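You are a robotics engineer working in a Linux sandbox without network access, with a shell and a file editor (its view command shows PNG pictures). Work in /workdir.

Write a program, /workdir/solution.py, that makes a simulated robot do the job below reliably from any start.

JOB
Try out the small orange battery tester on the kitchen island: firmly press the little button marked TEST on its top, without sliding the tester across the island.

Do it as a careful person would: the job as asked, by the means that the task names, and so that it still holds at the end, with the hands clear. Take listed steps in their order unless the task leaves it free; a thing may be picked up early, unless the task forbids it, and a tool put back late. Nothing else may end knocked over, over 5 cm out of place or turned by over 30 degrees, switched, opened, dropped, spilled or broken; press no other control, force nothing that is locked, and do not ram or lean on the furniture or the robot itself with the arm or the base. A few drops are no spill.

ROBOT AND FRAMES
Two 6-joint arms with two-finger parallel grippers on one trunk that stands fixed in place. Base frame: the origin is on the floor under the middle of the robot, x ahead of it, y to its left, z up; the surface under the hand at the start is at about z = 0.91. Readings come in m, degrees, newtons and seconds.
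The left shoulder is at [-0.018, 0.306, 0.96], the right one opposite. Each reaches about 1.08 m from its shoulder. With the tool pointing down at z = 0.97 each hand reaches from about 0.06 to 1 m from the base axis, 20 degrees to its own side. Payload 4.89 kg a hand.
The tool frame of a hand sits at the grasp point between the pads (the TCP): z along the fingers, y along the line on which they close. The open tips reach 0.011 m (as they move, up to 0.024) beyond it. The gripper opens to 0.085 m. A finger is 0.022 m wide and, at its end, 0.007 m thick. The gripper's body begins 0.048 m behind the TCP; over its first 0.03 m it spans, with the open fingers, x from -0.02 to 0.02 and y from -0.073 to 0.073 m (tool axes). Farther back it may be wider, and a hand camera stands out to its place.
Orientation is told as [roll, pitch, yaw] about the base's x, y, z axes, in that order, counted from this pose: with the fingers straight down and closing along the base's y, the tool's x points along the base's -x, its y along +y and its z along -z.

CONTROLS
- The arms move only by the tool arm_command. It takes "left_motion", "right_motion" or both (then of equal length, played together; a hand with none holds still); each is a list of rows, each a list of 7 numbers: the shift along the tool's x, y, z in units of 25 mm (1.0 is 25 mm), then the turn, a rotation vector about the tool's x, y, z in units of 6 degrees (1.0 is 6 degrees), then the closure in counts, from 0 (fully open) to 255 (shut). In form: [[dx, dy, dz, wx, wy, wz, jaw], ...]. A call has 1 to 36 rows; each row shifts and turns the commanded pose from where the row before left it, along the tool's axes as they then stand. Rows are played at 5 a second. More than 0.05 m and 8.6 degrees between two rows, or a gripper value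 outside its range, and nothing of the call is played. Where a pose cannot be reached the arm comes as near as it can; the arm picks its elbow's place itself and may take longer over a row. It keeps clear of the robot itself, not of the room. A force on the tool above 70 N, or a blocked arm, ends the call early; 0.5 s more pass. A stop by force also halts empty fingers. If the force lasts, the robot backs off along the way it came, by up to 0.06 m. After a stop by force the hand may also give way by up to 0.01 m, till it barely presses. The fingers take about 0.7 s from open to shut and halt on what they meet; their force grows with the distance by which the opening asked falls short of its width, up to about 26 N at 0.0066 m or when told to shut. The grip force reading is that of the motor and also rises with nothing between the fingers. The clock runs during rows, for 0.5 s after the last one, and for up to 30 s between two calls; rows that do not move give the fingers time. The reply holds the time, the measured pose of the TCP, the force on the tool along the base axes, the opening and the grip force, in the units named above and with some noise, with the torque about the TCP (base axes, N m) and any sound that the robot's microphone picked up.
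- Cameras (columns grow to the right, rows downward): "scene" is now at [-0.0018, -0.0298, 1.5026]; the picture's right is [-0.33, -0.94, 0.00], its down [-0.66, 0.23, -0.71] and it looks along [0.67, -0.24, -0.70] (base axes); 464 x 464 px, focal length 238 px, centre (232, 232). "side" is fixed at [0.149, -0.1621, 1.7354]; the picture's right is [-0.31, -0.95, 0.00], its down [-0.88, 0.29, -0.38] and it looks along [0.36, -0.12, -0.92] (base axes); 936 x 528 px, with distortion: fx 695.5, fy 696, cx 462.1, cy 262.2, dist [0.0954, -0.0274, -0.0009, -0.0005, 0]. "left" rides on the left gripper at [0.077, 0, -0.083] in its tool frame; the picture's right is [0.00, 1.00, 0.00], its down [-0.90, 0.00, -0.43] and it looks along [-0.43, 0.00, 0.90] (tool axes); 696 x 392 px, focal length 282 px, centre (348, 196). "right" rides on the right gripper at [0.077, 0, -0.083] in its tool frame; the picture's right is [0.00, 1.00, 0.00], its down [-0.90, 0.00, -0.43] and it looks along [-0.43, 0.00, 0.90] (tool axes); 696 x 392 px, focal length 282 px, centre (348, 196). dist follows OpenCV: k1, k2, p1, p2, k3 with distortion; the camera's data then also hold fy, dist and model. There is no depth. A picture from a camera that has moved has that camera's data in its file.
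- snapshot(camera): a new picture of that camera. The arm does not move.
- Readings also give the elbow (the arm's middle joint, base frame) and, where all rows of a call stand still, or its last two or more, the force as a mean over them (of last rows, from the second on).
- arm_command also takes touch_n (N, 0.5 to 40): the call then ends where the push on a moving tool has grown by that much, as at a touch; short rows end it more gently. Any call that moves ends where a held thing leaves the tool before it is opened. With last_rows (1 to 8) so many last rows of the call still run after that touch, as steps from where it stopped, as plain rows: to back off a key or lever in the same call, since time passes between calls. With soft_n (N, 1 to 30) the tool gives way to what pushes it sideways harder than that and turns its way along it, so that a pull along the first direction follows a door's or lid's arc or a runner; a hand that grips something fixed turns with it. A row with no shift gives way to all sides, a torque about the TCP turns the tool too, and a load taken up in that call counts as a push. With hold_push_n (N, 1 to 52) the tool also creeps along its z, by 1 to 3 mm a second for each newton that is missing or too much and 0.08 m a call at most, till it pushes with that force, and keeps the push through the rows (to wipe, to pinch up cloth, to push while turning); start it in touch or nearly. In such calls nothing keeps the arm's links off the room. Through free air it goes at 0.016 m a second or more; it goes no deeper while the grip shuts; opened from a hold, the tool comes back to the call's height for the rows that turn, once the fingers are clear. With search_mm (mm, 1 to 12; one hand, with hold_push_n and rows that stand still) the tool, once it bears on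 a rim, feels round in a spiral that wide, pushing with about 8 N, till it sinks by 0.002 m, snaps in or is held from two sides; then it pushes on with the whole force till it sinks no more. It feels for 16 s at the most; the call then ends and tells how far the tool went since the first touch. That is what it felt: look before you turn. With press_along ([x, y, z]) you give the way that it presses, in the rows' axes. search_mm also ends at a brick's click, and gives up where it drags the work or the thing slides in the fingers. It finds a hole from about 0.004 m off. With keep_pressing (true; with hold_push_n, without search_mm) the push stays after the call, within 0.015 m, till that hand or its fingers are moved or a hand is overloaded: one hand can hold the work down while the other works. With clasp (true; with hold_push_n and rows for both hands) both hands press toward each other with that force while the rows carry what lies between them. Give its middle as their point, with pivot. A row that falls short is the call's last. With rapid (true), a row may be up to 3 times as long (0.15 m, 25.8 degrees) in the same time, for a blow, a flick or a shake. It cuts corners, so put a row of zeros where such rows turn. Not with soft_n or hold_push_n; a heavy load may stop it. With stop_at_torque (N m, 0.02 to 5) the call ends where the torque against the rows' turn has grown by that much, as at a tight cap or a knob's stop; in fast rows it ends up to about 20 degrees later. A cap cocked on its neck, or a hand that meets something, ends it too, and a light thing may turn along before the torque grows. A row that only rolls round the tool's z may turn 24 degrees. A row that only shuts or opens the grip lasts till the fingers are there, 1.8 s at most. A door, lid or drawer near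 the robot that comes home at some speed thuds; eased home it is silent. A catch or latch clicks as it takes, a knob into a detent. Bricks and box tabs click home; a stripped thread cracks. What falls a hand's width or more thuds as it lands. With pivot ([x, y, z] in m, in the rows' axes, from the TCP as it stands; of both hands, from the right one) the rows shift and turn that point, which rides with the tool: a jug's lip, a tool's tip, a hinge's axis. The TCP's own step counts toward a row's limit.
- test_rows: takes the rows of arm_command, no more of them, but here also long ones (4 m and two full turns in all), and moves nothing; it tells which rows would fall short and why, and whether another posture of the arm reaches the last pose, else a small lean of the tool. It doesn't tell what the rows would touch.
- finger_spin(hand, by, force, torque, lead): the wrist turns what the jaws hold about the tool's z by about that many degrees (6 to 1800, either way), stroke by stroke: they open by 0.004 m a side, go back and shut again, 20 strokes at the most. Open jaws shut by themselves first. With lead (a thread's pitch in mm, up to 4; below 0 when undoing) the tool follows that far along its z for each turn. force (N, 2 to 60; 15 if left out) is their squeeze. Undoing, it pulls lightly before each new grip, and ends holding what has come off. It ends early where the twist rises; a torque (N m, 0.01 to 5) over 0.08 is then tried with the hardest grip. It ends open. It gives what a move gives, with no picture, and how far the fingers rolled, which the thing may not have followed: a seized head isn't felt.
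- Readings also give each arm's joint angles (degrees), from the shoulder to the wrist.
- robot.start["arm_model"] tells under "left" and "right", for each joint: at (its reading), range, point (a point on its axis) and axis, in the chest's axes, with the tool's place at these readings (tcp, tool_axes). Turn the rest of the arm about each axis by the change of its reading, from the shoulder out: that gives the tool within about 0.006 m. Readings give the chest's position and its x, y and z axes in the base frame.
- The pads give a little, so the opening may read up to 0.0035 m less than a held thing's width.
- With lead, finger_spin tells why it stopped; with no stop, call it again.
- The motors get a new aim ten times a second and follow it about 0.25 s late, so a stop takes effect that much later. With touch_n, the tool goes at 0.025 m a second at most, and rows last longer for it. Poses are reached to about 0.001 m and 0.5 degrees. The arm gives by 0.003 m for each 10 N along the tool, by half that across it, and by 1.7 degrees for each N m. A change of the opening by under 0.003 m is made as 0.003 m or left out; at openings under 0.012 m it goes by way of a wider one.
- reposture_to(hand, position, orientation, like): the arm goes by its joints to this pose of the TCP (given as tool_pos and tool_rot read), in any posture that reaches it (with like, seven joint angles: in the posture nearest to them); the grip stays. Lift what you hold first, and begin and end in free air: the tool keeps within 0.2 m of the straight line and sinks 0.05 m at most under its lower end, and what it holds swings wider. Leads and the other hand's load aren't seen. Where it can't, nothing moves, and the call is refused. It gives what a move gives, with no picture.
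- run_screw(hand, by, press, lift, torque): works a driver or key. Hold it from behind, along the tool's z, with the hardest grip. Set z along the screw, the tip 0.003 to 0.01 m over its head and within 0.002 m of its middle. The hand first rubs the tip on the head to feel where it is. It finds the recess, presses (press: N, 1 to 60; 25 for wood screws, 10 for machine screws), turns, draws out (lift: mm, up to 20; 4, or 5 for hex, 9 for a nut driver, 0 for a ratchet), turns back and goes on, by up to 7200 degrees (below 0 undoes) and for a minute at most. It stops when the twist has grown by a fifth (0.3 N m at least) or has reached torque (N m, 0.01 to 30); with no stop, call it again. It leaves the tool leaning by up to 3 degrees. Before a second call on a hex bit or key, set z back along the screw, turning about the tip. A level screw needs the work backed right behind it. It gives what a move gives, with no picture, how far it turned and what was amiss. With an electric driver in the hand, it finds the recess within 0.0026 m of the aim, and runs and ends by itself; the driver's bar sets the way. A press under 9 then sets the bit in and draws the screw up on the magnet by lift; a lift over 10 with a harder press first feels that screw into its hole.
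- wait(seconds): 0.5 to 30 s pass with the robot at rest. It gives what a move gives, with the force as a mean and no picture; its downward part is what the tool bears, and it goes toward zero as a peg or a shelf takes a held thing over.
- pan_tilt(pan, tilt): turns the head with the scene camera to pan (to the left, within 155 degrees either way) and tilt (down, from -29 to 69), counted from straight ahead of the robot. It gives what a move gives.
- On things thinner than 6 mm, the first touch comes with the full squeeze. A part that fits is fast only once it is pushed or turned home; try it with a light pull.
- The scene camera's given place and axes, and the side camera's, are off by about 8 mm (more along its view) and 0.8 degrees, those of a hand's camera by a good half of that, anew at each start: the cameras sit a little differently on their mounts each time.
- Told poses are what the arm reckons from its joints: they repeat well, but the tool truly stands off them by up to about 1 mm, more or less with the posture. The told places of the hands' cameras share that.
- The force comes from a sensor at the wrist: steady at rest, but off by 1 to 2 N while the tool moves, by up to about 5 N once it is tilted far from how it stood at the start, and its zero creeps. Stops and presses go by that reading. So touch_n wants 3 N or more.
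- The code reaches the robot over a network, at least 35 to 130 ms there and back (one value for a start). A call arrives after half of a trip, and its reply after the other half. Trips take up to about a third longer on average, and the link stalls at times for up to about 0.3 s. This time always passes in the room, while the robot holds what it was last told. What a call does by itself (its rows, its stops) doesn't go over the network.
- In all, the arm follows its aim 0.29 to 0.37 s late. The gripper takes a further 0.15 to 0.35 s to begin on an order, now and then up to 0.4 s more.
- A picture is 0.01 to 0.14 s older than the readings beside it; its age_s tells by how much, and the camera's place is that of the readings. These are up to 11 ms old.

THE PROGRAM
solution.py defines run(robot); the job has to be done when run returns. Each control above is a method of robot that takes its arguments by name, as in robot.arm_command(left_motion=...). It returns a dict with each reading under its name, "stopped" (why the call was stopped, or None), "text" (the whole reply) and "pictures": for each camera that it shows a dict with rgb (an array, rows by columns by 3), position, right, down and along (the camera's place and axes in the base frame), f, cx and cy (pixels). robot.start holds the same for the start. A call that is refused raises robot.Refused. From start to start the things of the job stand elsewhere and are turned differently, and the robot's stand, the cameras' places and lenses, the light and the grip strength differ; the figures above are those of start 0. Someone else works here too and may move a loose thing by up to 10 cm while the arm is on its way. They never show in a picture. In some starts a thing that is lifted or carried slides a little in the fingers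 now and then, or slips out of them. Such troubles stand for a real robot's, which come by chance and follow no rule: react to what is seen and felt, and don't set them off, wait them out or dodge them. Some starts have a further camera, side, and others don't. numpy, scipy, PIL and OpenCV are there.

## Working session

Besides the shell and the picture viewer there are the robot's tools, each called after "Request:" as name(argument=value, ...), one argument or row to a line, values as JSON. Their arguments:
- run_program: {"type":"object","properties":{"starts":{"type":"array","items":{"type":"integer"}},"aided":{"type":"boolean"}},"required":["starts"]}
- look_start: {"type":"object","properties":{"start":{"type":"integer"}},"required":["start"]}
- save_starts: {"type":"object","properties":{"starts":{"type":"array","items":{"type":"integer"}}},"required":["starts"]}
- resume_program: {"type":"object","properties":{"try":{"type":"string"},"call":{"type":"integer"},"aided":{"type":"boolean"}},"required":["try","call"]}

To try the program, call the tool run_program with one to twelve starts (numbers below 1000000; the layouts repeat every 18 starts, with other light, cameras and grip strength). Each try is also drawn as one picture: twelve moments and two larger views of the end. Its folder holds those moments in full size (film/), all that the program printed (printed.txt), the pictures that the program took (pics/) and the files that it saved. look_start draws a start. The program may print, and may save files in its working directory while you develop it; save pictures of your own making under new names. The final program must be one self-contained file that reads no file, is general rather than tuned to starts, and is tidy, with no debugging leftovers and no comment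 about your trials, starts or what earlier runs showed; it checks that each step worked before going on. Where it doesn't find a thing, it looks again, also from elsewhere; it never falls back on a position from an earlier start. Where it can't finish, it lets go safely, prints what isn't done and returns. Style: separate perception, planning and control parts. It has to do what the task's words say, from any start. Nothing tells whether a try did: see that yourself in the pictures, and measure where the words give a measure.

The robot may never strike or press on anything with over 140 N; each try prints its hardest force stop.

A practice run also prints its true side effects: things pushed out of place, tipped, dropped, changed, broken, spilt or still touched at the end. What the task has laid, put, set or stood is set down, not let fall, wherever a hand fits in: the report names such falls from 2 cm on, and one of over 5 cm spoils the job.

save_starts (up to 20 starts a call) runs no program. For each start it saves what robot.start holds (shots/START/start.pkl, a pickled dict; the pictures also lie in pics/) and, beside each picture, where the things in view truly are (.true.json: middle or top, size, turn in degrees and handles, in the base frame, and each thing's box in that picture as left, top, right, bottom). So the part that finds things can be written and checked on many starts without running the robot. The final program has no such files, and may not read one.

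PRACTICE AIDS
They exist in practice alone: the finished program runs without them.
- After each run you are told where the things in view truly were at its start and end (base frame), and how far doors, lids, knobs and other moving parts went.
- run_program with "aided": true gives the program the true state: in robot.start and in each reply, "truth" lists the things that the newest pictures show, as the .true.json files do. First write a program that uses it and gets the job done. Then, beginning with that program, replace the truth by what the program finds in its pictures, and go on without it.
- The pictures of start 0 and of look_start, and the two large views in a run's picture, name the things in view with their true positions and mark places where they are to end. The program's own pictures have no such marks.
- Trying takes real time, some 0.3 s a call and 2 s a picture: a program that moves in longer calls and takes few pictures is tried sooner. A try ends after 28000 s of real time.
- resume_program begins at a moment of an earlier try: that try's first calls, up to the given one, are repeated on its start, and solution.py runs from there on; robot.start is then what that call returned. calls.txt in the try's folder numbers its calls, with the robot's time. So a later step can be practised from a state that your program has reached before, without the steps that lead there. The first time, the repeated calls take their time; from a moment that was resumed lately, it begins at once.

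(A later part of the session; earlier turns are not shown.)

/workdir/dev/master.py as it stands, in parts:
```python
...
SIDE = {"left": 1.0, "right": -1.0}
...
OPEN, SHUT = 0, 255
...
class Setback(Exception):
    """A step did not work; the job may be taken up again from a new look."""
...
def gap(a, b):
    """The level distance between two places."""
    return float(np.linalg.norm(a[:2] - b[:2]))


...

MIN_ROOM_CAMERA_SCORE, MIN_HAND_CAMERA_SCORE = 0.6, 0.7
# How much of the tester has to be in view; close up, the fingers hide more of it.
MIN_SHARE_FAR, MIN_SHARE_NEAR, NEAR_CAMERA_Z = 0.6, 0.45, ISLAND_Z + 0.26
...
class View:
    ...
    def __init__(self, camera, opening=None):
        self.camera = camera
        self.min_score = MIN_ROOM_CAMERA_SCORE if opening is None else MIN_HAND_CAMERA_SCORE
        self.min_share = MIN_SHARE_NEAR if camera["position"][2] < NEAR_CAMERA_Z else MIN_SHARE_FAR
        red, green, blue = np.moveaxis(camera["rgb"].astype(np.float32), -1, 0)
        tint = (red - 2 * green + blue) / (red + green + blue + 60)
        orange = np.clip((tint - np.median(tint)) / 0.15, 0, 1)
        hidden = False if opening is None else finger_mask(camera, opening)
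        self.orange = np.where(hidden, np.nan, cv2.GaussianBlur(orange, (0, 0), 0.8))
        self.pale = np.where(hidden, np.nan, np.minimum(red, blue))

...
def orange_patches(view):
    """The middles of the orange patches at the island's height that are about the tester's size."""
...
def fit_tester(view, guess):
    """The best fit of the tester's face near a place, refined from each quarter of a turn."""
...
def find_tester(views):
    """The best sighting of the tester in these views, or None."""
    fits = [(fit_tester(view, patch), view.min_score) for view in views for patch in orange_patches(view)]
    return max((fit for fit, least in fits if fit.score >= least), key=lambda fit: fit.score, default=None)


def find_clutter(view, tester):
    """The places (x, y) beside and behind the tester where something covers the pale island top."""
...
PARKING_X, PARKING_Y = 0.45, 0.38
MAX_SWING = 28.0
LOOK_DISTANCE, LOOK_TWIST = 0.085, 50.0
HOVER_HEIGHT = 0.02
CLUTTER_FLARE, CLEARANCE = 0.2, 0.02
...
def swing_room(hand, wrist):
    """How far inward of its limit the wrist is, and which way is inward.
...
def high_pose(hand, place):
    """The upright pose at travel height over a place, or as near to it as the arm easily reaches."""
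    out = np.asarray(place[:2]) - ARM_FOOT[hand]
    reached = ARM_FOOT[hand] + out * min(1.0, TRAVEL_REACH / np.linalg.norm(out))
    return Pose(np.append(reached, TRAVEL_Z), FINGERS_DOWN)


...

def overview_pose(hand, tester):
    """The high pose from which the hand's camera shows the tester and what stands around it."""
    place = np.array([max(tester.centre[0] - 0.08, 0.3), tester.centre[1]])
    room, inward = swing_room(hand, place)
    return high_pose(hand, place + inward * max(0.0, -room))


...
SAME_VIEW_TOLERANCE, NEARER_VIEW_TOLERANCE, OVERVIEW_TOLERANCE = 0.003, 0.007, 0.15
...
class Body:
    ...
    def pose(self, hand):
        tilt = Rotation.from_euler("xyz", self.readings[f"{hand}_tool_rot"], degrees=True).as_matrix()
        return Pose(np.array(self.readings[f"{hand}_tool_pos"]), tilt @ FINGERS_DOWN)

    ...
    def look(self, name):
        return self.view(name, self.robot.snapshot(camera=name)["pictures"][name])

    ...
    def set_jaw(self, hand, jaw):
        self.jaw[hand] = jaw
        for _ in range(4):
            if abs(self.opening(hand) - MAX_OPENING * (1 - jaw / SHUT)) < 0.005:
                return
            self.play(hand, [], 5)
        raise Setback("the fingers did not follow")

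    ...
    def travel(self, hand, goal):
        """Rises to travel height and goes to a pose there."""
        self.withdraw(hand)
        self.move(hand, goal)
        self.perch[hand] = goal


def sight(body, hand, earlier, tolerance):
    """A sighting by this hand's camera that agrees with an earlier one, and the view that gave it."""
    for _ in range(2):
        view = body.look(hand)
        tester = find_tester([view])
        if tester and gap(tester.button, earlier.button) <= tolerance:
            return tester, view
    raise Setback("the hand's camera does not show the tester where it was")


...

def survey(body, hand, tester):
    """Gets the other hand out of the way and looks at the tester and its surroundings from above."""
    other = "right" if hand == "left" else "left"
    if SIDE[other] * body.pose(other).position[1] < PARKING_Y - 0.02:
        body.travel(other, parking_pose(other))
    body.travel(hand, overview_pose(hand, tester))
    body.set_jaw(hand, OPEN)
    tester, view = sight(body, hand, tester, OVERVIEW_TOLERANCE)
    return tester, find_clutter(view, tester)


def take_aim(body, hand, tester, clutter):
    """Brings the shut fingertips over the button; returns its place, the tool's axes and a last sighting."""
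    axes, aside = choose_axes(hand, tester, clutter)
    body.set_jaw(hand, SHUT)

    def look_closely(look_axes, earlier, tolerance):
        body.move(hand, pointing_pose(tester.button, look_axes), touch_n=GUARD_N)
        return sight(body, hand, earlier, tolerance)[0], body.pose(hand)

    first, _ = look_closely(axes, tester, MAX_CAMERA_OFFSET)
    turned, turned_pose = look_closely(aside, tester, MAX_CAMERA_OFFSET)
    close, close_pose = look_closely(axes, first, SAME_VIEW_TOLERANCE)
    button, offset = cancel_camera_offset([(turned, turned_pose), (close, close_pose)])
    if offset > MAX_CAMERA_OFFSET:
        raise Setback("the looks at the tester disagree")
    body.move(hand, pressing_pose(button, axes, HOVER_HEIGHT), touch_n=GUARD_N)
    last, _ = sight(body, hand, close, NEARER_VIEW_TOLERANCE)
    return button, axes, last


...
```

Request:
run_program(
  starts=[271828,314159,161803,141421,577215,693147,866025,123457,987653,424243,555557,777781],
)

```text
start 271828: the program ran to its end; ended at 59 s after 30 calls; force stops 0; side effects: none; picture: runs/014_start271828/film.png
truly, at the start (base frame, m): battery tester test button middle [0.347, -0.047, 0.936], slid to -0.0 (shut 0.0, open 0.003); battery tester middle [0.351, -0.011, 0.928], turned -7.0 degrees; lid middle [0.58, -0.59, 1.096], turned 90.0 degrees; drinking bottle middle [0.58, -0.59, 1.007], turned 90.0 degrees; battery tester bay spring contact middle [0.333, 0.023, 0.941], slid to -0.0 (shut 0.0, open 0.006); ball cap middle [0.609, 0.394, 1.158], turned 110.0 degrees; folded fleece middle [0.6, 0.41, 1.013], turned 90.0 degrees; island drawers top drawer middle [0.434, -0.401, 0.773], slid to 0.0 (shut 0.0, open 0.42); wicker basket middle [0.6, 0.43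, 0.99], turned 90.0 degrees
truly, at the end (base frame, m): battery tester test button middle [0.347, -0.047, 0.936], slid to -0.0 (shut 0.0, open 0.003); battery tester middle [0.351, -0.011, 0.928], turned -7.0 degrees; ball cap middle [0.609, 0.394, 1.158], turned 110.0 degrees; folded fleece middle [0.6, 0.41, 1.013], turned 90.0 degrees; battery tester bay spring contact middle [0.333, 0.023, 0.941], slid to -0.0 (shut 0.0, open 0.006); wicker basket middle [0.6, 0.43, 0.99], turned 90.0 degrees
truly, parts that move: battery tester test button slides from 0 (shut) to 3 (open) mm: -0 at the start, -0 to 3 on the way, -0 at the end; battery tester bay spring contact slides from 0 (shut) to 6 (open) mm: -0 at the start, -0 to -0 on the way, -0 at the end; island drawers top drawer slides from 0 (shut) to 420 (open) mm: 0 at the start, 0 to 0 on the way, 0 at the end; island baking cabinet drawer slides from 0 (shut) to 420 (open) mm: 0 at the start, 0 to 0 on the way, 0 at the end
The TEST button clicked and was held down with 13 N.
The tester stayed in place.

start 314159: the program ran to its end; ended at 60 s after 30 calls; force stops 0; side effects: none; picture: runs/014_start314159/film.png
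truly, at the start (base frame, m): battery tester test button middle [0.406, -0.167, 0.936], slid to -0.0 (shut 0.0, open 0.003); battery tester middle [0.399, -0.202, 0.928], turned 169.0 degrees; lid middle [0.58, -0.59, 1.096], turned 90.0 degrees; drinking bottle middle [0.58, -0.59, 1.007], turned 90.0 degrees; battery tester bay spring contact middle [0.415, -0.237, 0.941], slid to -0.0 (shut 0.0, open 0.006); island drawers top drawer middle [0.434, -0.401, 0.773], slid to 0.0 (shut 0.0, open 0.42); ball cap middle [0.609, 0.394, 1.158], turned 110.0 degrees
truly, at the end (base frame, m): battery tester test button middle [0.406, -0.166, 0.936], slid to -0.0 (shut 0.0, open 0.003); battery tester middle [0.399, -0.202, 0.928], turned 169.0 degrees; ball cap middle [0.609, 0.394, 1.158], turned 110.0 degrees; folded fleece middle [0.6, 0.41, 1.013], turned 90.0 degrees; wicker basket middle [0.6, 0.43, 0.99], turned 90.0 degrees; battery tester bay spring contact middle [0.415, -0.237, 0.941], slid to -0.0 (shut 0.0, open 0.006)
truly, parts that move: battery tester test button slides from 0 (shut) to 3 (open) mm: -0 at the start, -0 to 3 on the way, -0 at the end; battery tester bay spring contact slides from 0 (shut) to 6 (open) mm: -0 at the start, -0 to -0 on the way, -0 at the end; island drawers top drawer slides from 0 (shut) to 420 (open) mm: 0 at the start, 0 to 0 on the way, 0 at the end
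The TEST button clicked and was held down with 14 N.
The tester stayed in place.

start 161803: the program ran to its end; ended at 62 s after 30 calls; force stops 0; side effects: none; picture: runs/014_start161803/film.png
truly, at the start (base frame, m): battery tester test button middle [0.405, 0.239, 0.936], slid to -0.0 (shut 0.0, open 0.003); battery tester middle [0.436, 0.221, 0.928], turned -120.0 degrees; battery tester bay spring contact middle [0.475, 0.224, 0.941], slid to -0.0 (shut 0.0, open 0.006); ball cap middle [0.659, 0.444, 1.158], turned 110.0 degrees; folded fleece middle [0.65, 0.46, 1.013], turned 90.0 degrees; wicker basket middle [0.65, 0.48, 0.99], turned 90.0 degrees
truly, at the end (base frame, m): battery tester test button middle [0.405, 0.239, 0.936], slid to -0.0 (shut 0.0, open 0.003); battery tester middle [0.436, 0.221, 0.928], turned -120.0 degrees; battery tester bay spring contact middle [0.475, 0.224, 0.941], slid to -0.0 (shut 0.0, open 0.006); drinking bottle middle [0.63, -0.54, 1.007], turned 90.0 degrees; ball cap middle [0.659, 0.444, 1.158], turned 110.0 degrees
truly, parts that move: battery tester test button slides from 0 (shut) to 3 (open) mm: -0 at the start, -0 to 3 on the way, -0 at the end; battery tester bay spring contact slides from 0 (shut) to 6 (open) mm: -0 at the start, -0 to -0 on the way, -0 at the end; island baking cabinet drawer slides from 0 (shut) to 420 (open) mm: 0 at the start, 0 to 0 on the way, 0 at the end
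The TEST button clicked and was held down with 14 N.
The tester stayed in place.

start 141421: the program ran to its end; ended at 59 s after 31 calls; force stops 0; side effects: none; picture: runs/014_start141421/film.png
truly, at the start (base frame, m): battery tester test button middle [0.687, -0.014, 0.936], slid to -0.0 (shut 0.0, open 0.003); battery tester middle [0.687, -0.05, 0.928], turned 180.0 degrees; ball cap middle [0.659, 0.444, 1.158], turned 110.0 degrees; folded fleece middle [0.65, 0.46, 1.013], turned 90.0 degrees; battery tester bay spring contact middle [0.709, -0.082, 0.941], slid to -0.0 (shut 0.0, open 0.006); wicker basket middle [0.65, 0.48, 0.99], turned 90.0 degrees; island baking cabinet drawer middle [0.484, 0.33, 0.773], slid to 0.0 (shut 0.0, open 0.42); lid middle [0.63, -0.54, 1.096], turned 90.0 degrees; drinking bottle middle [0.63, -0.54, 1.007], turned 90.0 degrees; island drawers top drawer middle [0.484, -0.351, 0.773], slid to 0.0 (shut 0.0, open 0.42)
truly, at the end (base frame, m): battery tester test button middle [0.687, -0.014, 0.936], slid to -0.0 (shut 0.0, open 0.003); battery tester middle [0.687, -0.05, 0.928], turned 180.0 degrees; ball cap middle [0.659, 0.444, 1.158], turned 110.0 degrees; folded fleece middle [0.65, 0.46, 1.013], turned 90.0 degrees; battery tester bay spring contact middle [0.709, -0.082, 0.941], slid to -0.0 (shut 0.0, open 0.006); wicker basket middle [0.65, 0.48, 0.99], turned 90.0 degrees; tote lid middle [1.02, -0.02, 1.282], turned 90.0 degrees
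truly, parts that move: battery tester test button slides from 0 (shut) to 3 (open) mm: -0 at the start, -0 to 3 on the way, -0 at the end; battery tester bay spring contact slides from 0 (shut) to 6 (open) mm: -0 at the start, -0 to -0 on the way, -0 at the end; island baking cabinet drawer slides from 0 (shut) to 420 (open) mm: 0 at the start, 0 to 0 on the way, 0 at the end; island drawers top drawer slides from 0 (shut) to 420 (open) mm: 0 at the start, 0 to 0 on the way, 0 at the end
The TEST button clicked and was held down with 14 N.
The tester stayed in place.

start 577215: the program ran to its end; ended at 62 s after 31 calls; force stops 0; side effects: none; picture: runs/014_start577215/film.png
truly, at the start (base frame, m): battery tester test button middle [0.415, -0.147, 0.936], slid to -0.0 (shut 0.0, open 0.003); battery tester middle [0.412, -0.183, 0.928], turned 175.0 degrees; lid middle [0.68, -0.49, 1.096], turned 90.0 degrees; drinking bottle middle [0.68, -0.49, 1.007], turned 90.0 degrees; battery tester bay spring contact middle [0.431, -0.217, 0.941], slid to -0.0 (shut 0.0, open 0.006); island drawers top drawer middle [0.534, -0.301, 0.773], slid to 0.0 (shut 0.0, open 0.42)
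truly, at the end (base frame, m): battery tester test button middle [0.415, -0.147, 0.936], slid to -0.0 (shut 0.0, open 0.003); battery tester middle [0.412, -0.183, 0.928], turned 175.0 degrees; ball cap middle [0.709, 0.494, 1.158], turned 110.0 degrees; battery tester bay spring contact middle [0.431, -0.217, 0.941], slid to -0.0 (shut 0.0, open 0.006); folded fleece middle [0.7, 0.51, 1.013], turned 90.0 degrees; wicker basket middle [0.7, 0.53, 0.99], turned 90.0 degrees
truly, parts that move: battery tester test button slides from 0 (shut) to 3 (open) mm: -0 at the start, -0 to 3 on the way, -0 at the end; battery tester bay spring contact slides from 0 (shut) to 6 (open) mm: -0 at the start, -0 to -0 on the way, -0 at the end; island drawers top drawer slides from 0 (shut) to 420 (open) mm: 0 at the start, 0 to 0 on the way, 0 at the end
The TEST button clicked and was held down with 14 N.
The tester stayed in place.

start 693147: the program ran to its end; ended at 60 s after 31 calls; force stops 0; side effects: none; picture: runs/014_start693147/film.png
truly, at the start (base frame, m): battery tester test button middle [0.57, -0.092, 0.936], slid to -0.0 (shut 0.0, open 0.003); battery tester middle [0.547, -0.064, 0.928], turned 40.0 degrees; lid middle [0.68, -0.54, 1.096], turned 90.0 degrees; drinking bottle middle [0.68, -0.54, 1.007], turned 90.0 degrees; battery tester bay spring contact middle [0.51, -0.054, 0.941], slid to -0.0 (shut 0.0, open 0.006); island drawers top drawer middle [0.534, -0.351, 0.773], slid to 0.0 (shut 0.0, open 0.42)
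truly, at the end (base frame, m): battery tester test button middle [0.57, -0.092, 0.936], slid to -0.0 (shut 0.0, open 0.003); battery tester middle [0.547, -0.064, 0.928], turned 40.0 degrees; ball cap middle [0.709, 0.444, 1.158], turned 110.0 degrees; battery tester bay spring contact middle [0.51, -0.054, 0.941], slid to -0.0 (shut 0.0, open 0.006); folded fleece middle [0.7, 0.46, 1.013], turned 90.0 degrees; wicker basket middle [0.7, 0.48, 0.99], turned 90.0 degrees
truly, parts that move: battery tester test button slides from 0 (shut) to 3 (open) mm: -0 at the start, -0 to 3 on the way, -0 at the end; battery tester bay spring contact slides from 0 (shut) to 6 (open) mm: -0 at the start, -0 to -0 on the way, -0 at the end; island drawers top drawer slides from 0 (shut) to 420 (open) mm: 0 at the start, 0 to 0 on the way, 0 at the end
The TEST button clicked and was held down with 16 N.
The tester stayed in place.

start 866025: the program ran to its end; ended at 59 s after 30 calls; force stops 0; side effects: none; picture: runs/014_start866025/film.png
truly, at the start (base frame, m): battery tester test button middle [0.415, -0.147, 0.936], slid to -0.0 (shut 0.0, open 0.003); battery tester middle [0.412, -0.183, 0.928], turned 175.0 degrees; lid middle [0.68, -0.49, 1.096], turned 90.0 degrees; drinking bottle middle [0.68, -0.49, 1.007], turned 90.0 degrees; battery tester bay spring contact middle [0.431, -0.217, 0.941], slid to -0.0 (shut 0.0, open 0.006)
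truly, at the end (base frame, m): battery tester test button middle [0.415, -0.147, 0.936], slid to -0.0 (shut 0.0, open 0.003); battery tester middle [0.412, -0.183, 0.928], turned 175.0 degrees; ball cap middle [0.709, 0.494, 1.158], turned 110.0 degrees; battery tester bay spring contact middle [0.431, -0.217, 0.941], slid to -0.0 (shut 0.0, open 0.006); folded fleece middle [0.7, 0.51, 1.013], turned 90.0 degrees; wicker basket middle [0.7, 0.53, 0.99], turned 90.0 degrees
truly, parts that move: battery tester test button slides from 0 (shut) to 3 (open) mm: -0 at the start, -0 to 3 on the way, -0 at the end; battery tester bay spring contact slides from 0 (shut) to 6 (open) mm: -0 at the start, -0 to -0 on the way, -0 at the end; island drawers top drawer slides from 0 (shut) to 420 (open) mm: 0 at the start, 0 to 0 on the way, 0 at the end
The TEST button clicked and was held down with 12 N.
The tester stayed in place.

start 123457: the program ran to its end; ended at 61 s after 31 calls; force stops 0; side effects: none; picture: runs/014_start123457/film.png
truly, at the start (base frame, m): battery tester test button middle [0.687, -0.014, 0.936], slid to -0.0 (shut 0.0, open 0.003); battery tester middle [0.687, -0.05, 0.928], turned 180.0 degrees; ball cap middle [0.659, 0.444, 1.158], turned 110.0 degrees; folded fleece middle [0.65, 0.46, 1.013], turned 90.0 degrees; wicker basket middle [0.65, 0.48, 0.99], turned 90.0 degrees; battery tester bay spring contact middle [0.709, -0.082, 0.941], slid to -0.0 (shut 0.0, open 0.006); lid middle [0.63, -0.54, 1.096], turned 90.0 degrees; drinking bottle middle [0.63, -0.54, 1.007], turned 90.0 degrees; island baking cabinet drawer middle [0.484, 0.33, 0.773], slid to 0.0 (shut 0.0, open 0.42); island drawers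 top drawer middle [0.484, -0.351, 0.773], slid to 0.0 (shut 0.0, open 0.42)
truly, at the end (base frame, m): battery tester test button middle [0.687, -0.014, 0.936], slid to -0.0 (shut 0.0, open 0.003); battery tester middle [0.687, -0.05, 0.928], turned 180.0 degrees; ball cap middle [0.659, 0.444, 1.158], turned 110.0 degrees; folded fleece middle [0.65, 0.46, 1.013], turned 90.0 degrees; battery tester bay spring contact middle [0.709, -0.082, 0.941], slid to -0.0 (shut 0.0, open 0.006); wicker basket middle [0.65, 0.48, 0.99], turned 90.0 degrees; tote lid middle [1.02, -0.02, 1.282], turned 90.0 degrees
truly, parts that move: battery tester test button slides from 0 (shut) to 3 (open) mm: -0 at the start, -0 to 3 on the way, -0 at the end; battery tester bay spring contact slides from 0 (shut) to 6 (open) mm: -0 at the start, -0 to -0 on the way, -0 at the end; island baking cabinet drawer slides from 0 (shut) to 420 (open) mm: 0 at the start, 0 to 0 on the way, 0 at the end; island drawers top drawer slides from 0 (shut) to 420 (open) mm: 0 at the start, 0 to 0 on the way, 0 at the end
The TEST button clicked and was held down with 14 N.
The tester stayed in place.

start 987653: the program ran to its end; ended at 59 s after 30 calls; force stops 0; side effects: none; picture: runs/014_start987653/film.png
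truly, at the start (base frame, m): battery tester test button middle [0.461, -0.072, 0.936], slid to -0.0 (shut 0.0, open 0.003); battery tester middle [0.452, -0.107, 0.928], turned 165.0 degrees; battery tester bay spring contact middle [0.465, -0.144, 0.941], slid to -0.0 (shut 0.0, open 0.006); ball cap middle [0.609, 0.444, 1.158], turned 110.0 degrees; lid middle [0.58, -0.54, 1.096], turned 90.0 degrees; folded fleece middle [0.6, 0.46, 1.013], turned 90.0 degrees; drinking bottle middle [0.58, -0.54, 1.007], turned 90.0 degrees; wicker basket middle [0.6, 0.48, 0.99], turned 90.0 degrees; island baking cabinet drawer middle [0.434, 0.33, 0.773], slid to 0.0 (shut 0.0, open 0.42); island drawers top drawer middle [0.434, -0.351, 0.773], slid to 0.0 (shut 0.0, open 0.42)
truly, at the end (base frame, m): battery tester test button middle [0.461, -0.072, 0.936], slid to -0.0 (shut 0.0, open 0.003); battery tester middle [0.452, -0.107, 0.928], turned 165.0 degrees; ball cap middle [0.609, 0.444, 1.158], turned 110.0 degrees; folded fleece middle [0.6, 0.46, 1.013], turned 90.0 degrees; battery tester bay spring contact middle [0.465, -0.144, 0.941], slid to -0.0 (shut 0.0, open 0.006); wicker basket middle [0.6, 0.48, 0.99], turned 90.0 degrees
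truly, parts that move: battery tester test button slides from 0 (shut) to 3 (open) mm: -0 at the start, -0 to 3 on the way, -0 at the end; battery tester bay spring contact slides from 0 (shut) to 6 (open) mm: -0 at the start, -0 to -0 on the way, -0 at the end; island baking cabinet drawer slides from 0 (shut) to 420 (open) mm: 0 at the start, 0 to 0 on the way, 0 at the end; island drawers top drawer slides from 0 (shut) to 420 (open) mm: 0 at the start, 0 to 0 on the way, 0 at the end
The TEST button clicked and was held down with 14 N.
The tester stayed in place.

start 424243: the program ran to its end; ended at 61 s after 30 calls; force stops 0; side effects: none; picture: runs/014_start424243/film.png
truly, at the start (base frame, m): battery tester test button middle [0.405, 0.239, 0.936], slid to -0.0 (shut 0.0, open 0.003); battery tester middle [0.436, 0.221, 0.928], turned -120.0 degrees; ball cap middle [0.659, 0.444, 1.158], turned 110.0 degrees; folded fleece middle [0.65, 0.46, 1.013], turned 90.0 degrees; wicker basket middle [0.65, 0.48, 0.99], turned 90.0 degrees; battery tester bay spring contact middle [0.475, 0.224, 0.941], slid to -0.0 (shut 0.0, open 0.006); island baking cabinet drawer middle [0.484, 0.33, 0.773], slid to 0.0 (shut 0.0, open 0.42)
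truly, at the end (base frame, m): battery tester test button middle [0.405, 0.239, 0.936], slid to -0.0 (shut 0.0, open 0.003); battery tester middle [0.436, 0.221, 0.928], turned -120.0 degrees; lid middle [0.63, -0.54, 1.096], turned 90.0 degrees; battery tester bay spring contact middle [0.475, 0.224, 0.941], slid to -0.0 (shut 0.0, open 0.006); drinking bottle middle [0.63, -0.54, 1.007], turned 90.0 degrees; ball cap middle [0.659, 0.444, 1.158], turned 110.0 degrees; folded fleece middle [0.65, 0.46, 1.013], turned 90.0 degrees
truly, parts that move: battery tester test button slides from 0 (shut) to 3 (open) mm: -0 at the start, -0 to 3 on the way, -0 at the end; battery tester bay spring contact slides from 0 (shut) to 6 (open) mm: -0 at the start, -0 to -0 on the way, -0 at the end; island baking cabinet drawer slides from 0 (shut) to 420 (open) mm: 0 at the start, 0 to 0 on the way, 0 at the end
The TEST button clicked and was held down with 13 N.
The tester stayed in place.

start 555557: the program ran to its end; ended at 59 s after 30 calls; force stops 0; side effects: none; picture: runs/014_start555557/film.png
truly, at the start (base frame, m): battery tester test button middle [0.406, -0.167, 0.936], slid to -0.0 (shut 0.0, open 0.003); battery tester middle [0.399, -0.202, 0.928], turned 169.0 degrees; lid middle [0.58, -0.59, 1.096], turned 90.0 degrees; drinking bottle middle [0.58, -0.59, 1.007], turned 90.0 degrees; battery tester bay spring contact middle [0.415, -0.237, 0.941], slid to -0.0 (shut 0.0, open 0.006); island drawers top drawer middle [0.434, -0.401, 0.773], slid to 0.0 (shut 0.0, open 0.42)
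truly, at the end (base frame, m): battery tester test button middle [0.406, -0.166, 0.936], slid to -0.0 (shut 0.0, open 0.003); battery tester middle [0.399, -0.202, 0.928], turned 169.0 degrees; ball cap middle [0.609, 0.394, 1.158], turned 110.0 degrees; folded fleece middle [0.6, 0.41, 1.013], turned 90.0 degrees; wicker basket middle [0.6, 0.43, 0.99], turned 90.0 degrees; battery tester bay spring contact middle [0.415, -0.237, 0.941], slid to -0.0 (shut 0.0, open 0.006)
truly, parts that move: battery tester test button slides from 0 (shut) to 3 (open) mm: -0 at the start, -0 to 3 on the way, -0 at the end; battery tester bay spring contact slides from 0 (shut) to 6 (open) mm: -0 at the start, -0 to -0 on the way, -0 at the end; island drawers top drawer slides from 0 (shut) to 420 (open) mm: 0 at the start, 0 to 0 on the way, 0 at the end
The TEST button clicked and was held down with 13 N.
The tester stayed in place.

start 777781: the program ran to its end; ended at 62 s after 30 calls; force stops 0; side effects: none; picture: runs/014_start777781/film.png
truly, at the start (base frame, m): battery tester test button middle [0.405, 0.239, 0.936], slid to -0.0 (shut 0.0, open 0.003); battery tester middle [0.436, 0.221, 0.928], turned -120.0 degrees; battery tester bay spring contact middle [0.475, 0.224, 0.941], slid to -0.0 (shut 0.0, open 0.006); ball cap middle [0.659, 0.444, 1.158], turned 110.0 degrees; folded fleece middle [0.65, 0.46, 1.013], turned 90.0 degrees; wicker basket middle [0.65, 0.48, 0.99], turned 90.0 degrees; island baking cabinet drawer middle [0.484, 0.33, 0.773], slid to 0.0 (shut 0.0, open 0.42)
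truly, at the end (base frame, m): battery tester test button middle [0.405, 0.239, 0.936], slid to -0.0 (shut 0.0, open 0.003); battery tester middle [0.436, 0.221, 0.928], turned -120.0 degrees; battery tester bay spring contact middle [0.475, 0.224, 0.941], slid to -0.0 (shut 0.0, open 0.006); drinking bottle middle [0.63, -0.54, 1.007], turned 90.0 degrees; ball cap middle [0.659, 0.444, 1.158], turned 110.0 degrees
truly, parts that move: battery tester test button slides from 0 (shut) to 3 (open) mm: -0 at the start, -0 to 3 on the way, -0 at the end; battery tester bay spring contact slides from 0 (shut) to 6 (open) mm: -0 at the start, -0 to -0 on the way, -0 at the end; island baking cabinet drawer slides from 0 (shut) to 420 (open) mm: 0 at the start, 0 to 0 on the way, 0 at the end
The TEST button clicked and was held down with 14 N.
The tester stayed in place.
```

```bash
cd /workdir && for r in runs/014_*; do echo -n "$(basename $r) side=$(ls $r/pics | grep -c '000_side.png') "; python3 dev/hov.py $(basename $r) | awk '{printf "%s/%s ", $2, $3} END{print ""}'; done; sed -i 's/f.score<0.78/f.score<0.825/' dev/hov.py; python3 dev/hov.py 012_start4035 012_start7062 >/dev/null; md5sum solution.py runs/014_start777781/solution.py
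```

```text
014_start123457 side=1 0.83/1.0 0.89/0.93 0.93/0.73 0.89/0.93 0.88/0.82 0.88/0.82 
014_start141421 side=1 0.82/1.0 0.87/0.92 0.88/0.96 0.87/0.92 0.86/0.78 0.86/0.79 
014_start161803 side=1 0.82/1.0 0.89/0.87 0.93/0.67 0.89/0.88 0.88/0.67 0.88/0.67 
014_start271828 side=1 0.86/1.0 0.91/0.89 0.94/0.67 0.91/0.89 0.89/0.65 0.89/0.64 
014_start314159 side=1 0.82/1.0 0.89/0.9 0.91/0.95 0.89/0.91 0.87/0.66 0.87/0.66 
014_start424243 side=1 0.8/1.0 0.85/0.9 0.89/0.66 0.84/0.9 0.81/0.72 0.81/0.72 
014_start555557 side=1 0.87/1.0 0.91/0.9 0.92/0.94 0.91/0.9 0.89/0.69 0.89/0.7 
014_start577215 side=1 0.82/1.0 0.89/0.92 0.9/0.95 0.89/0.91 0.86/0.7 0.87/0.71 
014_start693147 side=1 0.86/1.0 0.9/0.9 0.91/0.95 0.9/0.9 0.9/0.66 0.9/0.65 
014_start777781 side=1 0.79/1.0 0.82/0.89 0.88/0.69 0.86/0.89 0.84/0.69 0.84/0.69 
014_start866025 side=1 0.74/1.0 0.89/0.91 0.91/0.95 0.91/0.89 0.9/0.65 0.9/0.65 
014_start987653 side=1 0.85/1.0 0.9/0.9 0.91/0.95 0.9/0.89 0.9/0.65 0.9/0.65 
8498cf3b8ade5ef67fbdbb4eab7f86e0  solution.py
8498cf3b8ade5ef67fbdbb4eab7f86e0  runs/014_start777781/solution.py
```

View /workdir/dev/t.png

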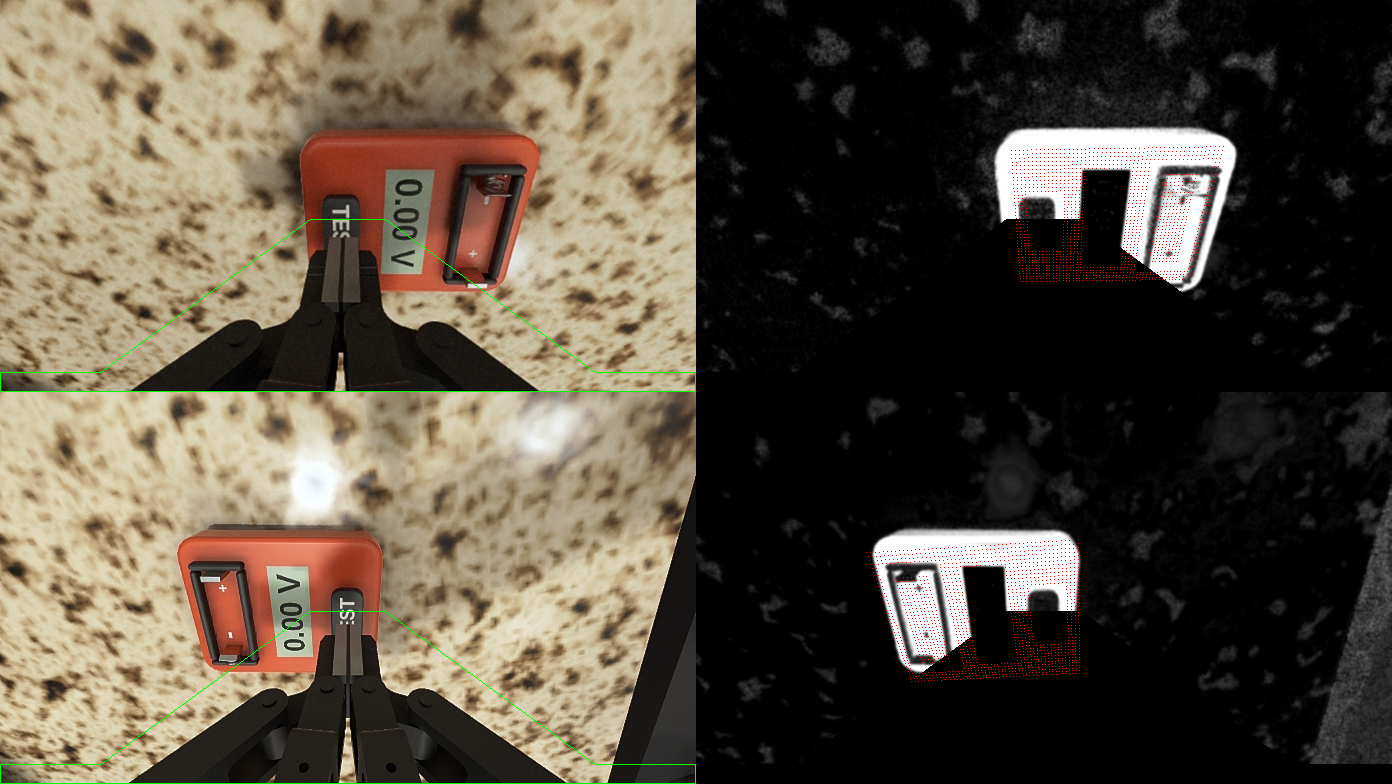

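```bash
cd /workdir && python3 dev/hov.py 014_start866025
```

```text
014_start866025/pics/006_right.json 0.74 1.0 [ 416.4 -143.4] 176 1.33
014_start866025/pics/011_right.json 0.89 0.91 [ 417.6 -143.5] 176 1.13
014_start866025/pics/013_right.json 0.91 0.95 [ 414.8 -142.2] 176 1.13
014_start866025/pics/016_right.json 0.91 0.89 [ 417.5 -143.3] 176 1.13
014_start866025/pics/018_right.json 0.9 0.65 [ 418.5 -143.7] 175 1.07
014_start866025/pics/035_right.json 0.9 0.65 [ 418.7 -143.5] 175 1.07
```

View /workdir/dev/t.png

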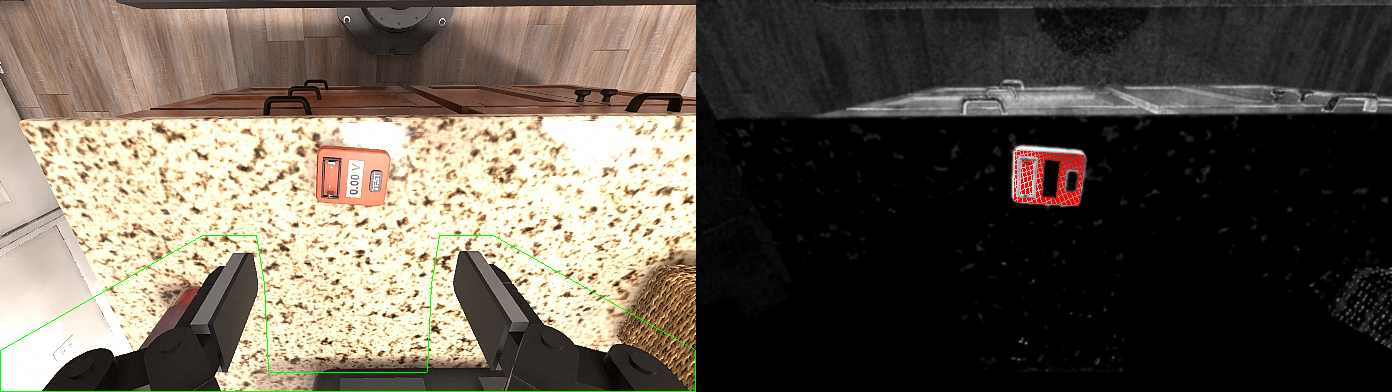

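```bash
cd /workdir && cp solution.py dev/solution_v3_30of30.py && python3 - <<'EOF'
s=open('solution.py').read()
def rep(a,b):
    global s
    assert s.count(a)==1,(a,s.count(a))
    s=s.replace(a,b)
rep("MIN_ROOM_CAMERA_SCORE, MIN_HAND_CAMERA_SCORE = 0.6, 0.7\n","MIN_SCORE = 0.63\n")
rep("        self.min_score = MIN_ROOM_CAMERA_SCORE if opening is None else MIN_HAND_CAMERA_SCORE\n","")
rep('''    fits = [(fit_tester(view, patch), view.min_score) for view in views for patch in orange_patches(view)]
    return max((fit for fit, least in fits if fit.score >= least), key=lambda fit: fit.score, default=None)
''','''    fits = [fit_tester(view, patch) for view in views for patch in orange_patches(view)]
    return max((fit for fit in fits if fit.score >= MIN_SCORE), key=lambda fit: fit.score, default=None)
''')
rep('''def overview_pose(hand, tester):
    """The high pose from which the hand's camera shows the tester and what stands around it."""
    place = np.array([max(tester.centre[0] - 0.08, 0.3), tester.centre[1]])
    room, inward = swing_room(hand, place)
    return high_pose(hand, place + inward * max(0.0, -room))
''','''def overview_poses(hand, tester):
    """High poses, side by side, from which the hand's camera shows the tester and what stands around it."""
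    place = np.array([max(tester.centre[0] - 0.08, 0.3), tester.centre[1]])
    room, inward = swing_room(hand, place)
    place += inward * max(0.0, -room)
    return [high_pose(hand, place - [0.0, SIDE[hand] * aside]) for aside in OVERVIEW_SHIFTS]
''')
rep("MAX_SWING = 28.0\n","MAX_SWING = 28.0\nOVERVIEW_SHIFTS = (0.0, 0.05, 0.1)\n")
rep('''    """A sighting by this hand's camera that agrees with an earlier one, and the view that gave it."""
    for _ in range(2):
        view = body.look(hand)
        tester = find_tester([view])
        if tester and gap(tester.button, earlier.button) <= tolerance:
            return tester, view
''','''    """A sighting by this hand's camera that agrees with an earlier one."""
    for _ in range(2):
        tester = find_tester([body.look(hand)])
        if tester and gap(tester.button, earlier.button) <= tolerance:
            return tester
''')
rep('''def survey(body, hand, tester):''','''def survey(body, hand, earlier):''')
rep('''    body.travel(hand, overview_pose(hand, tester))
    body.set_jaw(hand, OPEN)
    tester, view = sight(body, hand, tester, OVERVIEW_TOLERANCE)
    return tester, find_clutter(view, tester)
''','''    for pose in overview_poses(hand, earlier):
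        body.travel(hand, pose)
        body.set_jaw(hand, OPEN)
        view = body.look(hand)
        tester = find_tester([view])
        if tester and gap(tester.centre, earlier.centre) <= OVERVIEW_TOLERANCE:
            return tester, find_clutter(view, tester)
    raise Setback("the hand's camera does not show the tester from above")
''')
rep("return sight(body, hand, earlier, tolerance)[0], body.pose(hand)","return sight(body, hand, earlier, tolerance), body.pose(hand)")
rep('''    last, _ = sight(body, hand, close, NEARER_VIEW_TOLERANCE)
    return button, axes, last
''','''    return button, axes, sight(body, hand, close, NEARER_VIEW_TOLERANCE)
''')
open('solution.py','w').write(s)
EOF
awk 'length>110{print FILENAME": "FNR": "length}' solution.py; python3 -c "import solution"; cp solution.py dev/master.py
cat > dev/hook_aside.py <<'EOF'


_run = run


def run(robot):
    global find_tester
    real_find = find_tester
    robot.start["pictures"].pop("side", None)
    state = {"n": 0}

    def fake_find(views):
        state["n"] += 1
        found = real_find(views)
        print(state["n"], len(views), views[0].camera["position"].round(2), None if found is None else (found.button[:2].round(3), round(found.score, 2)))
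        return None if state["n"] in (2, 3) else found

    find_tester = fake_find
    _run(robot)
EOF
cat dev/master.py dev/hook_aside.py > solution.py
```

```text
(no output)
```

Request:
run_program(
  starts=[10,13,8,15],
  aided=true,
)

```text
start 10: the program ran to its end; ended at 63 s after 34 calls; force stops 0; side effects: none; picture: runs/015_start10/film.png
truly, at the start (base frame, m): battery tester test button middle [0.347, -0.047, 0.936], slid to -0.0 (shut 0.0, open 0.003); battery tester middle [0.351, -0.011, 0.928], turned -7.0 degrees; lid middle [0.58, -0.59, 1.096], turned 90.0 degrees; ball cap middle [0.609, 0.394, 1.158], turned 110.0 degrees; folded fleece middle [0.6, 0.41, 1.013], turned 90.0 degrees; drinking bottle middle [0.58, -0.59, 1.007], turned 90.0 degrees; wicker basket middle [0.6, 0.43, 0.99], turned 90.0 degrees; island baking cabinet drawer middle [0.434, 0.28, 0.773], slid to 0.0 (shut 0.0, open 0.42); island drawers top drawer middle [0.434, -0.401, 0.773], slid to 0.0 (shut 0.0, open 0.42)
truly, at the end (base frame, m): battery tester test button middle [0.347, -0.047, 0.936], slid to -0.0 (shut 0.0, open 0.003); battery tester middle [0.351, -0.011, 0.928], turned -7.0 degrees; ball cap middle [0.609, 0.394, 1.158], turned 110.0 degrees; folded fleece middle [0.6, 0.41, 1.013], turned 90.0 degrees; battery tester bay spring contact middle [0.333, 0.023, 0.941], slid to -0.0 (shut 0.0, open 0.006); wicker basket middle [0.6, 0.43, 0.99], turned 90.0 degrees
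truly, parts that move: battery tester test button slides from 0 (shut) to 3 (open) mm: -0 at the start, -0 to 3 on the way, -0 at the end; island baking cabinet drawer slides from 0 (shut) to 420 (open) mm: 0 at the start, 0 to 0 on the way, 0 at the end; island drawers top drawer slides from 0 (shut) to 420 (open) mm: 0 at the start, 0 to 0 on the way, 0 at the end; battery tester bay spring contact slides from 0 (shut) to 6 (open) mm: -0 at the start, -0 to -0 on the way, -0 at the end
1 3 [-0.02 -0.01  1.47] (array([ 0.344, -0.046]), 0.89)
2 1 [ 0.22 -0.01  1.33] (array([ 0.345, -0.05 ]), 0.82)
3 1 [0.22 0.04 1.33] (array([ 0.345, -0.049]), 0.85)
4 1 [0.22 0.09 1.33] (array([ 0.345, -0.049]), 0.86)
5 1 [ 0.27 -0.04  1.13] (array([ 0.347, -0.051]), 0.89)
6 1 [ 0.29 -0.1   1.13] (array([ 0.348, -0.05 ]), 0.93)
7 1 [ 0.27 -0.04  1.13] (array([ 0.347, -0.05 ]), 0.89)
8 1 [ 0.27 -0.04  1.07] (array([ 0.347, -0.051]), 0.89)
The TEST button clicked and was held down with 13 N.
9 1 [ 0.27 -0.04  1.07] (array([ 0.348, -0.051]), 0.89)
The tester stayed in place.

start 13: the program ran to its end; ended at 61 s after 35 calls; force stops 0; side effects: none; picture: runs/015_start13/film.png
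truly, at the start (base frame, m): battery tester test button middle [0.687, -0.014, 0.936], slid to -0.0 (shut 0.0, open 0.003); battery tester middle [0.687, -0.05, 0.928], turned 180.0 degrees; lid middle [0.63, -0.54, 1.096], turned 90.0 degrees; battery tester bay spring contact middle [0.709, -0.082, 0.941], slid to -0.0 (shut 0.0, open 0.006); drinking bottle middle [0.63, -0.54, 1.007], turned 90.0 degrees; island drawers top drawer middle [0.484, -0.351, 0.773], slid to 0.0 (shut 0.0, open 0.42); ball cap middle [0.659, 0.444, 1.158], turned 110.0 degrees; folded fleece middle [0.65, 0.46, 1.013], turned 90.0 degrees
truly, at the end (base frame, m): battery tester test button middle [0.687, -0.014, 0.936], slid to -0.0 (shut 0.0, open 0.003); battery tester middle [0.687, -0.05, 0.928], turned 180.0 degrees; ball cap middle [0.659, 0.444, 1.158], turned 110.0 degrees; folded fleece middle [0.65, 0.46, 1.013], turned 90.0 degrees; wicker basket middle [0.65, 0.48, 0.99], turned 90.0 degrees; battery tester bay spring contact middle [0.709, -0.082, 0.941], slid to -0.0 (shut 0.0, open 0.006)
truly, parts that move: battery tester test button slides from 0 (shut) to 3 (open) mm: -0 at the start, -0 to 3 on the way, -0 at the end; battery tester bay spring contact slides from 0 (shut) to 6 (open) mm: -0 at the start, -0 to -0 on the way, -0 at the end; island drawers top drawer slides from 0 (shut) to 420 (open) mm: 0 at the start, 0 to 0 on the way, 0 at the end; island baking cabinet drawer slides from 0 (shut) to 420 (open) mm: 0 at the start, 0 to 0 on the way, 0 at the end
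1 3 [-0.    0.01  1.49] (array([ 0.69 , -0.015]), 0.87)
2 1 [ 0.5  -0.07  1.33] (array([ 0.691, -0.013]), 0.84)
3 1 [ 0.47 -0.05  1.33] (array([ 0.691, -0.013]), 0.83)
4 1 [ 0.45 -0.02  1.33] (array([ 0.69 , -0.013]), 0.84)
5 1 [ 0.58 -0.01  1.12] (array([ 0.692, -0.013]), 0.89)
6 1 [0.61 0.04 1.12] (array([ 0.691, -0.019]), 0.93)
7 1 [ 0.58 -0.01  1.12] (array([ 0.693, -0.013]), 0.89)
8 1 [ 0.6  -0.02  1.05] (array([ 0.693, -0.013]), 0.89)
The TEST button clicked and was held down with 14 N.
9 1 [ 0.6  -0.02  1.05] (array([ 0.693, -0.013]), 0.89)
The tester stayed in place.

start 8: the program ran to its end; ended at 65 s after 34 calls; force stops 0; side effects: none; picture: runs/015_start8/film.png
truly, at the start (base frame, m): battery tester test button middle [0.364, 0.2, 0.936], slid to -0.0 (shut 0.0, open 0.003); battery tester middle [0.343, 0.171, 0.928], turned 144.0 degrees; ball cap middle [0.609, 0.394, 1.158], turned 110.0 degrees; folded fleece middle [0.6, 0.41, 1.013], turned 90.0 degrees; wicker basket middle [0.6, 0.43, 0.99], turned 90.0 degrees; battery tester bay spring contact middle [0.342, 0.132, 0.941], slid to -0.0 (shut 0.0, open 0.006); island baking cabinet drawer middle [0.434, 0.28, 0.773], slid to 0.0 (shut 0.0, open 0.42)
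truly, at the end (base frame, m): battery tester test button middle [0.364, 0.2, 0.936], slid to -0.0 (shut 0.0, open 0.003); battery tester middle [0.343, 0.171, 0.928], turned 144.0 degrees; lid middle [0.58, -0.59, 1.096], turned 90.0 degrees; battery tester bay spring contact middle [0.342, 0.132, 0.941], slid to -0.0 (shut 0.0, open 0.006); drinking bottle middle [0.58, -0.59, 1.007], turned 90.0 degrees
truly, parts that move: battery tester test button slides from 0 (shut) to 3 (open) mm: -0 at the start, -0 to 3 on the way, -0 at the end; battery tester bay spring contact slides from 0 (shut) to 6 (open) mm: -0 at the start, -0 to -0 on the way, -0 at the end; island baking cabinet drawer slides from 0 (shut) to 420 (open) mm: 0 at the start, 0 to 0 on the way, 0 at the end
1 3 [-0.01  0.04  1.49] (array([0.367, 0.204]), 0.78)
2 1 [0.22 0.17 1.33] (array([0.361, 0.203]), 0.86)
3 1 [0.22 0.13 1.33] (array([0.361, 0.203]), 0.87)
4 1 [0.22 0.07 1.33] (array([0.361, 0.203]), 0.87)
5 1 [0.3  0.25 1.13] (array([0.362, 0.203]), 0.9)
6 1 [0.29 0.18 1.13] (array([0.361, 0.201]), 0.91)
7 1 [0.3  0.25 1.13] (array([0.362, 0.203]), 0.9)
8 1 [0.3  0.25 1.07] (array([0.363, 0.202]), 0.89)
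The TEST button clicked and was held down with 13 N.
9 1 [0.3  0.25 1.07] (array([0.363, 0.202]), 0.89)
The tester stayed in place.

start 15: the program ran to its end; ended at 62 s after 34 calls; force stops 0; side effects: none; picture: runs/015_start15/film.png
truly, at the start (base frame, m): battery tester test button middle [0.469, 0.101, 0.936], slid to -0.0 (shut 0.0, open 0.003); battery tester middle [0.446, 0.129, 0.928], turned 40.0 degrees; ball cap middle [0.609, 0.444, 1.158], turned 110.0 degrees; folded fleece middle [0.6, 0.46, 1.013], turned 90.0 degrees; battery tester bay spring contact middle [0.409, 0.14, 0.941], slid to -0.0 (shut 0.0, open 0.006); wicker basket middle [0.6, 0.48, 0.99], turned 90.0 degrees; island baking cabinet drawer middle [0.434, 0.33, 0.773], slid to 0.0 (shut 0.0, open 0.42)
truly, at the end (base frame, m): battery tester test button middle [0.469, 0.101, 0.936], slid to -0.0 (shut 0.0, open 0.003); battery tester middle [0.446, 0.129, 0.928], turned 40.0 degrees; lid middle [0.58, -0.54, 1.096], turned 90.0 degrees; drinking bottle middle [0.58, -0.54, 1.007], turned 90.0 degrees; battery tester bay spring contact middle [0.409, 0.14, 0.941], slid to -0.0 (shut 0.0, open 0.006)
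truly, parts that move: battery tester test button slides from 0 (shut) to 3 (open) mm: -0 at the start, -0 to 3 on the way, -0 at the end; battery tester bay spring contact slides from 0 (shut) to 6 (open) mm: -0 at the start, -0 to -0 on the way, -0 at the end; island baking cabinet drawer slides from 0 (shut) to 420 (open) mm: 0 at the start, 0 to 0 on the way, 0 at the end
1 3 [-0.01  0.02  1.48] (array([0.47 , 0.102]), 0.9)
2 1 [0.29 0.13 1.33] (array([0.471, 0.1  ]), 0.87)
3 1 [0.29 0.08 1.33] (array([0.471, 0.1  ]), 0.87)
4 1 [0.29 0.03 1.33] (array([0.472, 0.1  ]), 0.87)
5 1 [0.41 0.05 1.13] (array([0.471, 0.101]), 0.92)
6 1 [0.4  0.12 1.13] (array([0.471, 0.101]), 0.91)
7 1 [0.41 0.05 1.13] (array([0.471, 0.101]), 0.92)
8 1 [0.41 0.05 1.07] (array([0.471, 0.102]), 0.9)
The TEST button clicked and was held down with 12 N.
9 1 [0.41 0.05 1.07] (array([0.471, 0.102]), 0.91)
The tester stayed in place.
```

```bash
cd /workdir && cp dev/master.py solution.py && md5sum solution.py && grep -c "truth\|DBG\|fake\|_run\b" solution.py; python3 -c "print([ (s, s%18) for s in [20000+18*k*37+k for k in range(18)]])"
```

```text
bccf7942df7890ddbbe75c14835bd98e  solution.py
0
[(20000, 2), (20667, 3), (21334, 4), (22001, 5), (22668, 6), (23335, 7), (24002, 8), (24669, 9), (25336, 10), (26003, 11), (26670, 12), (27337, 13), (28004, 14), (28671, 15), (29338, 16), (30005, 17), (30672, 0), (31339, 1)]
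```

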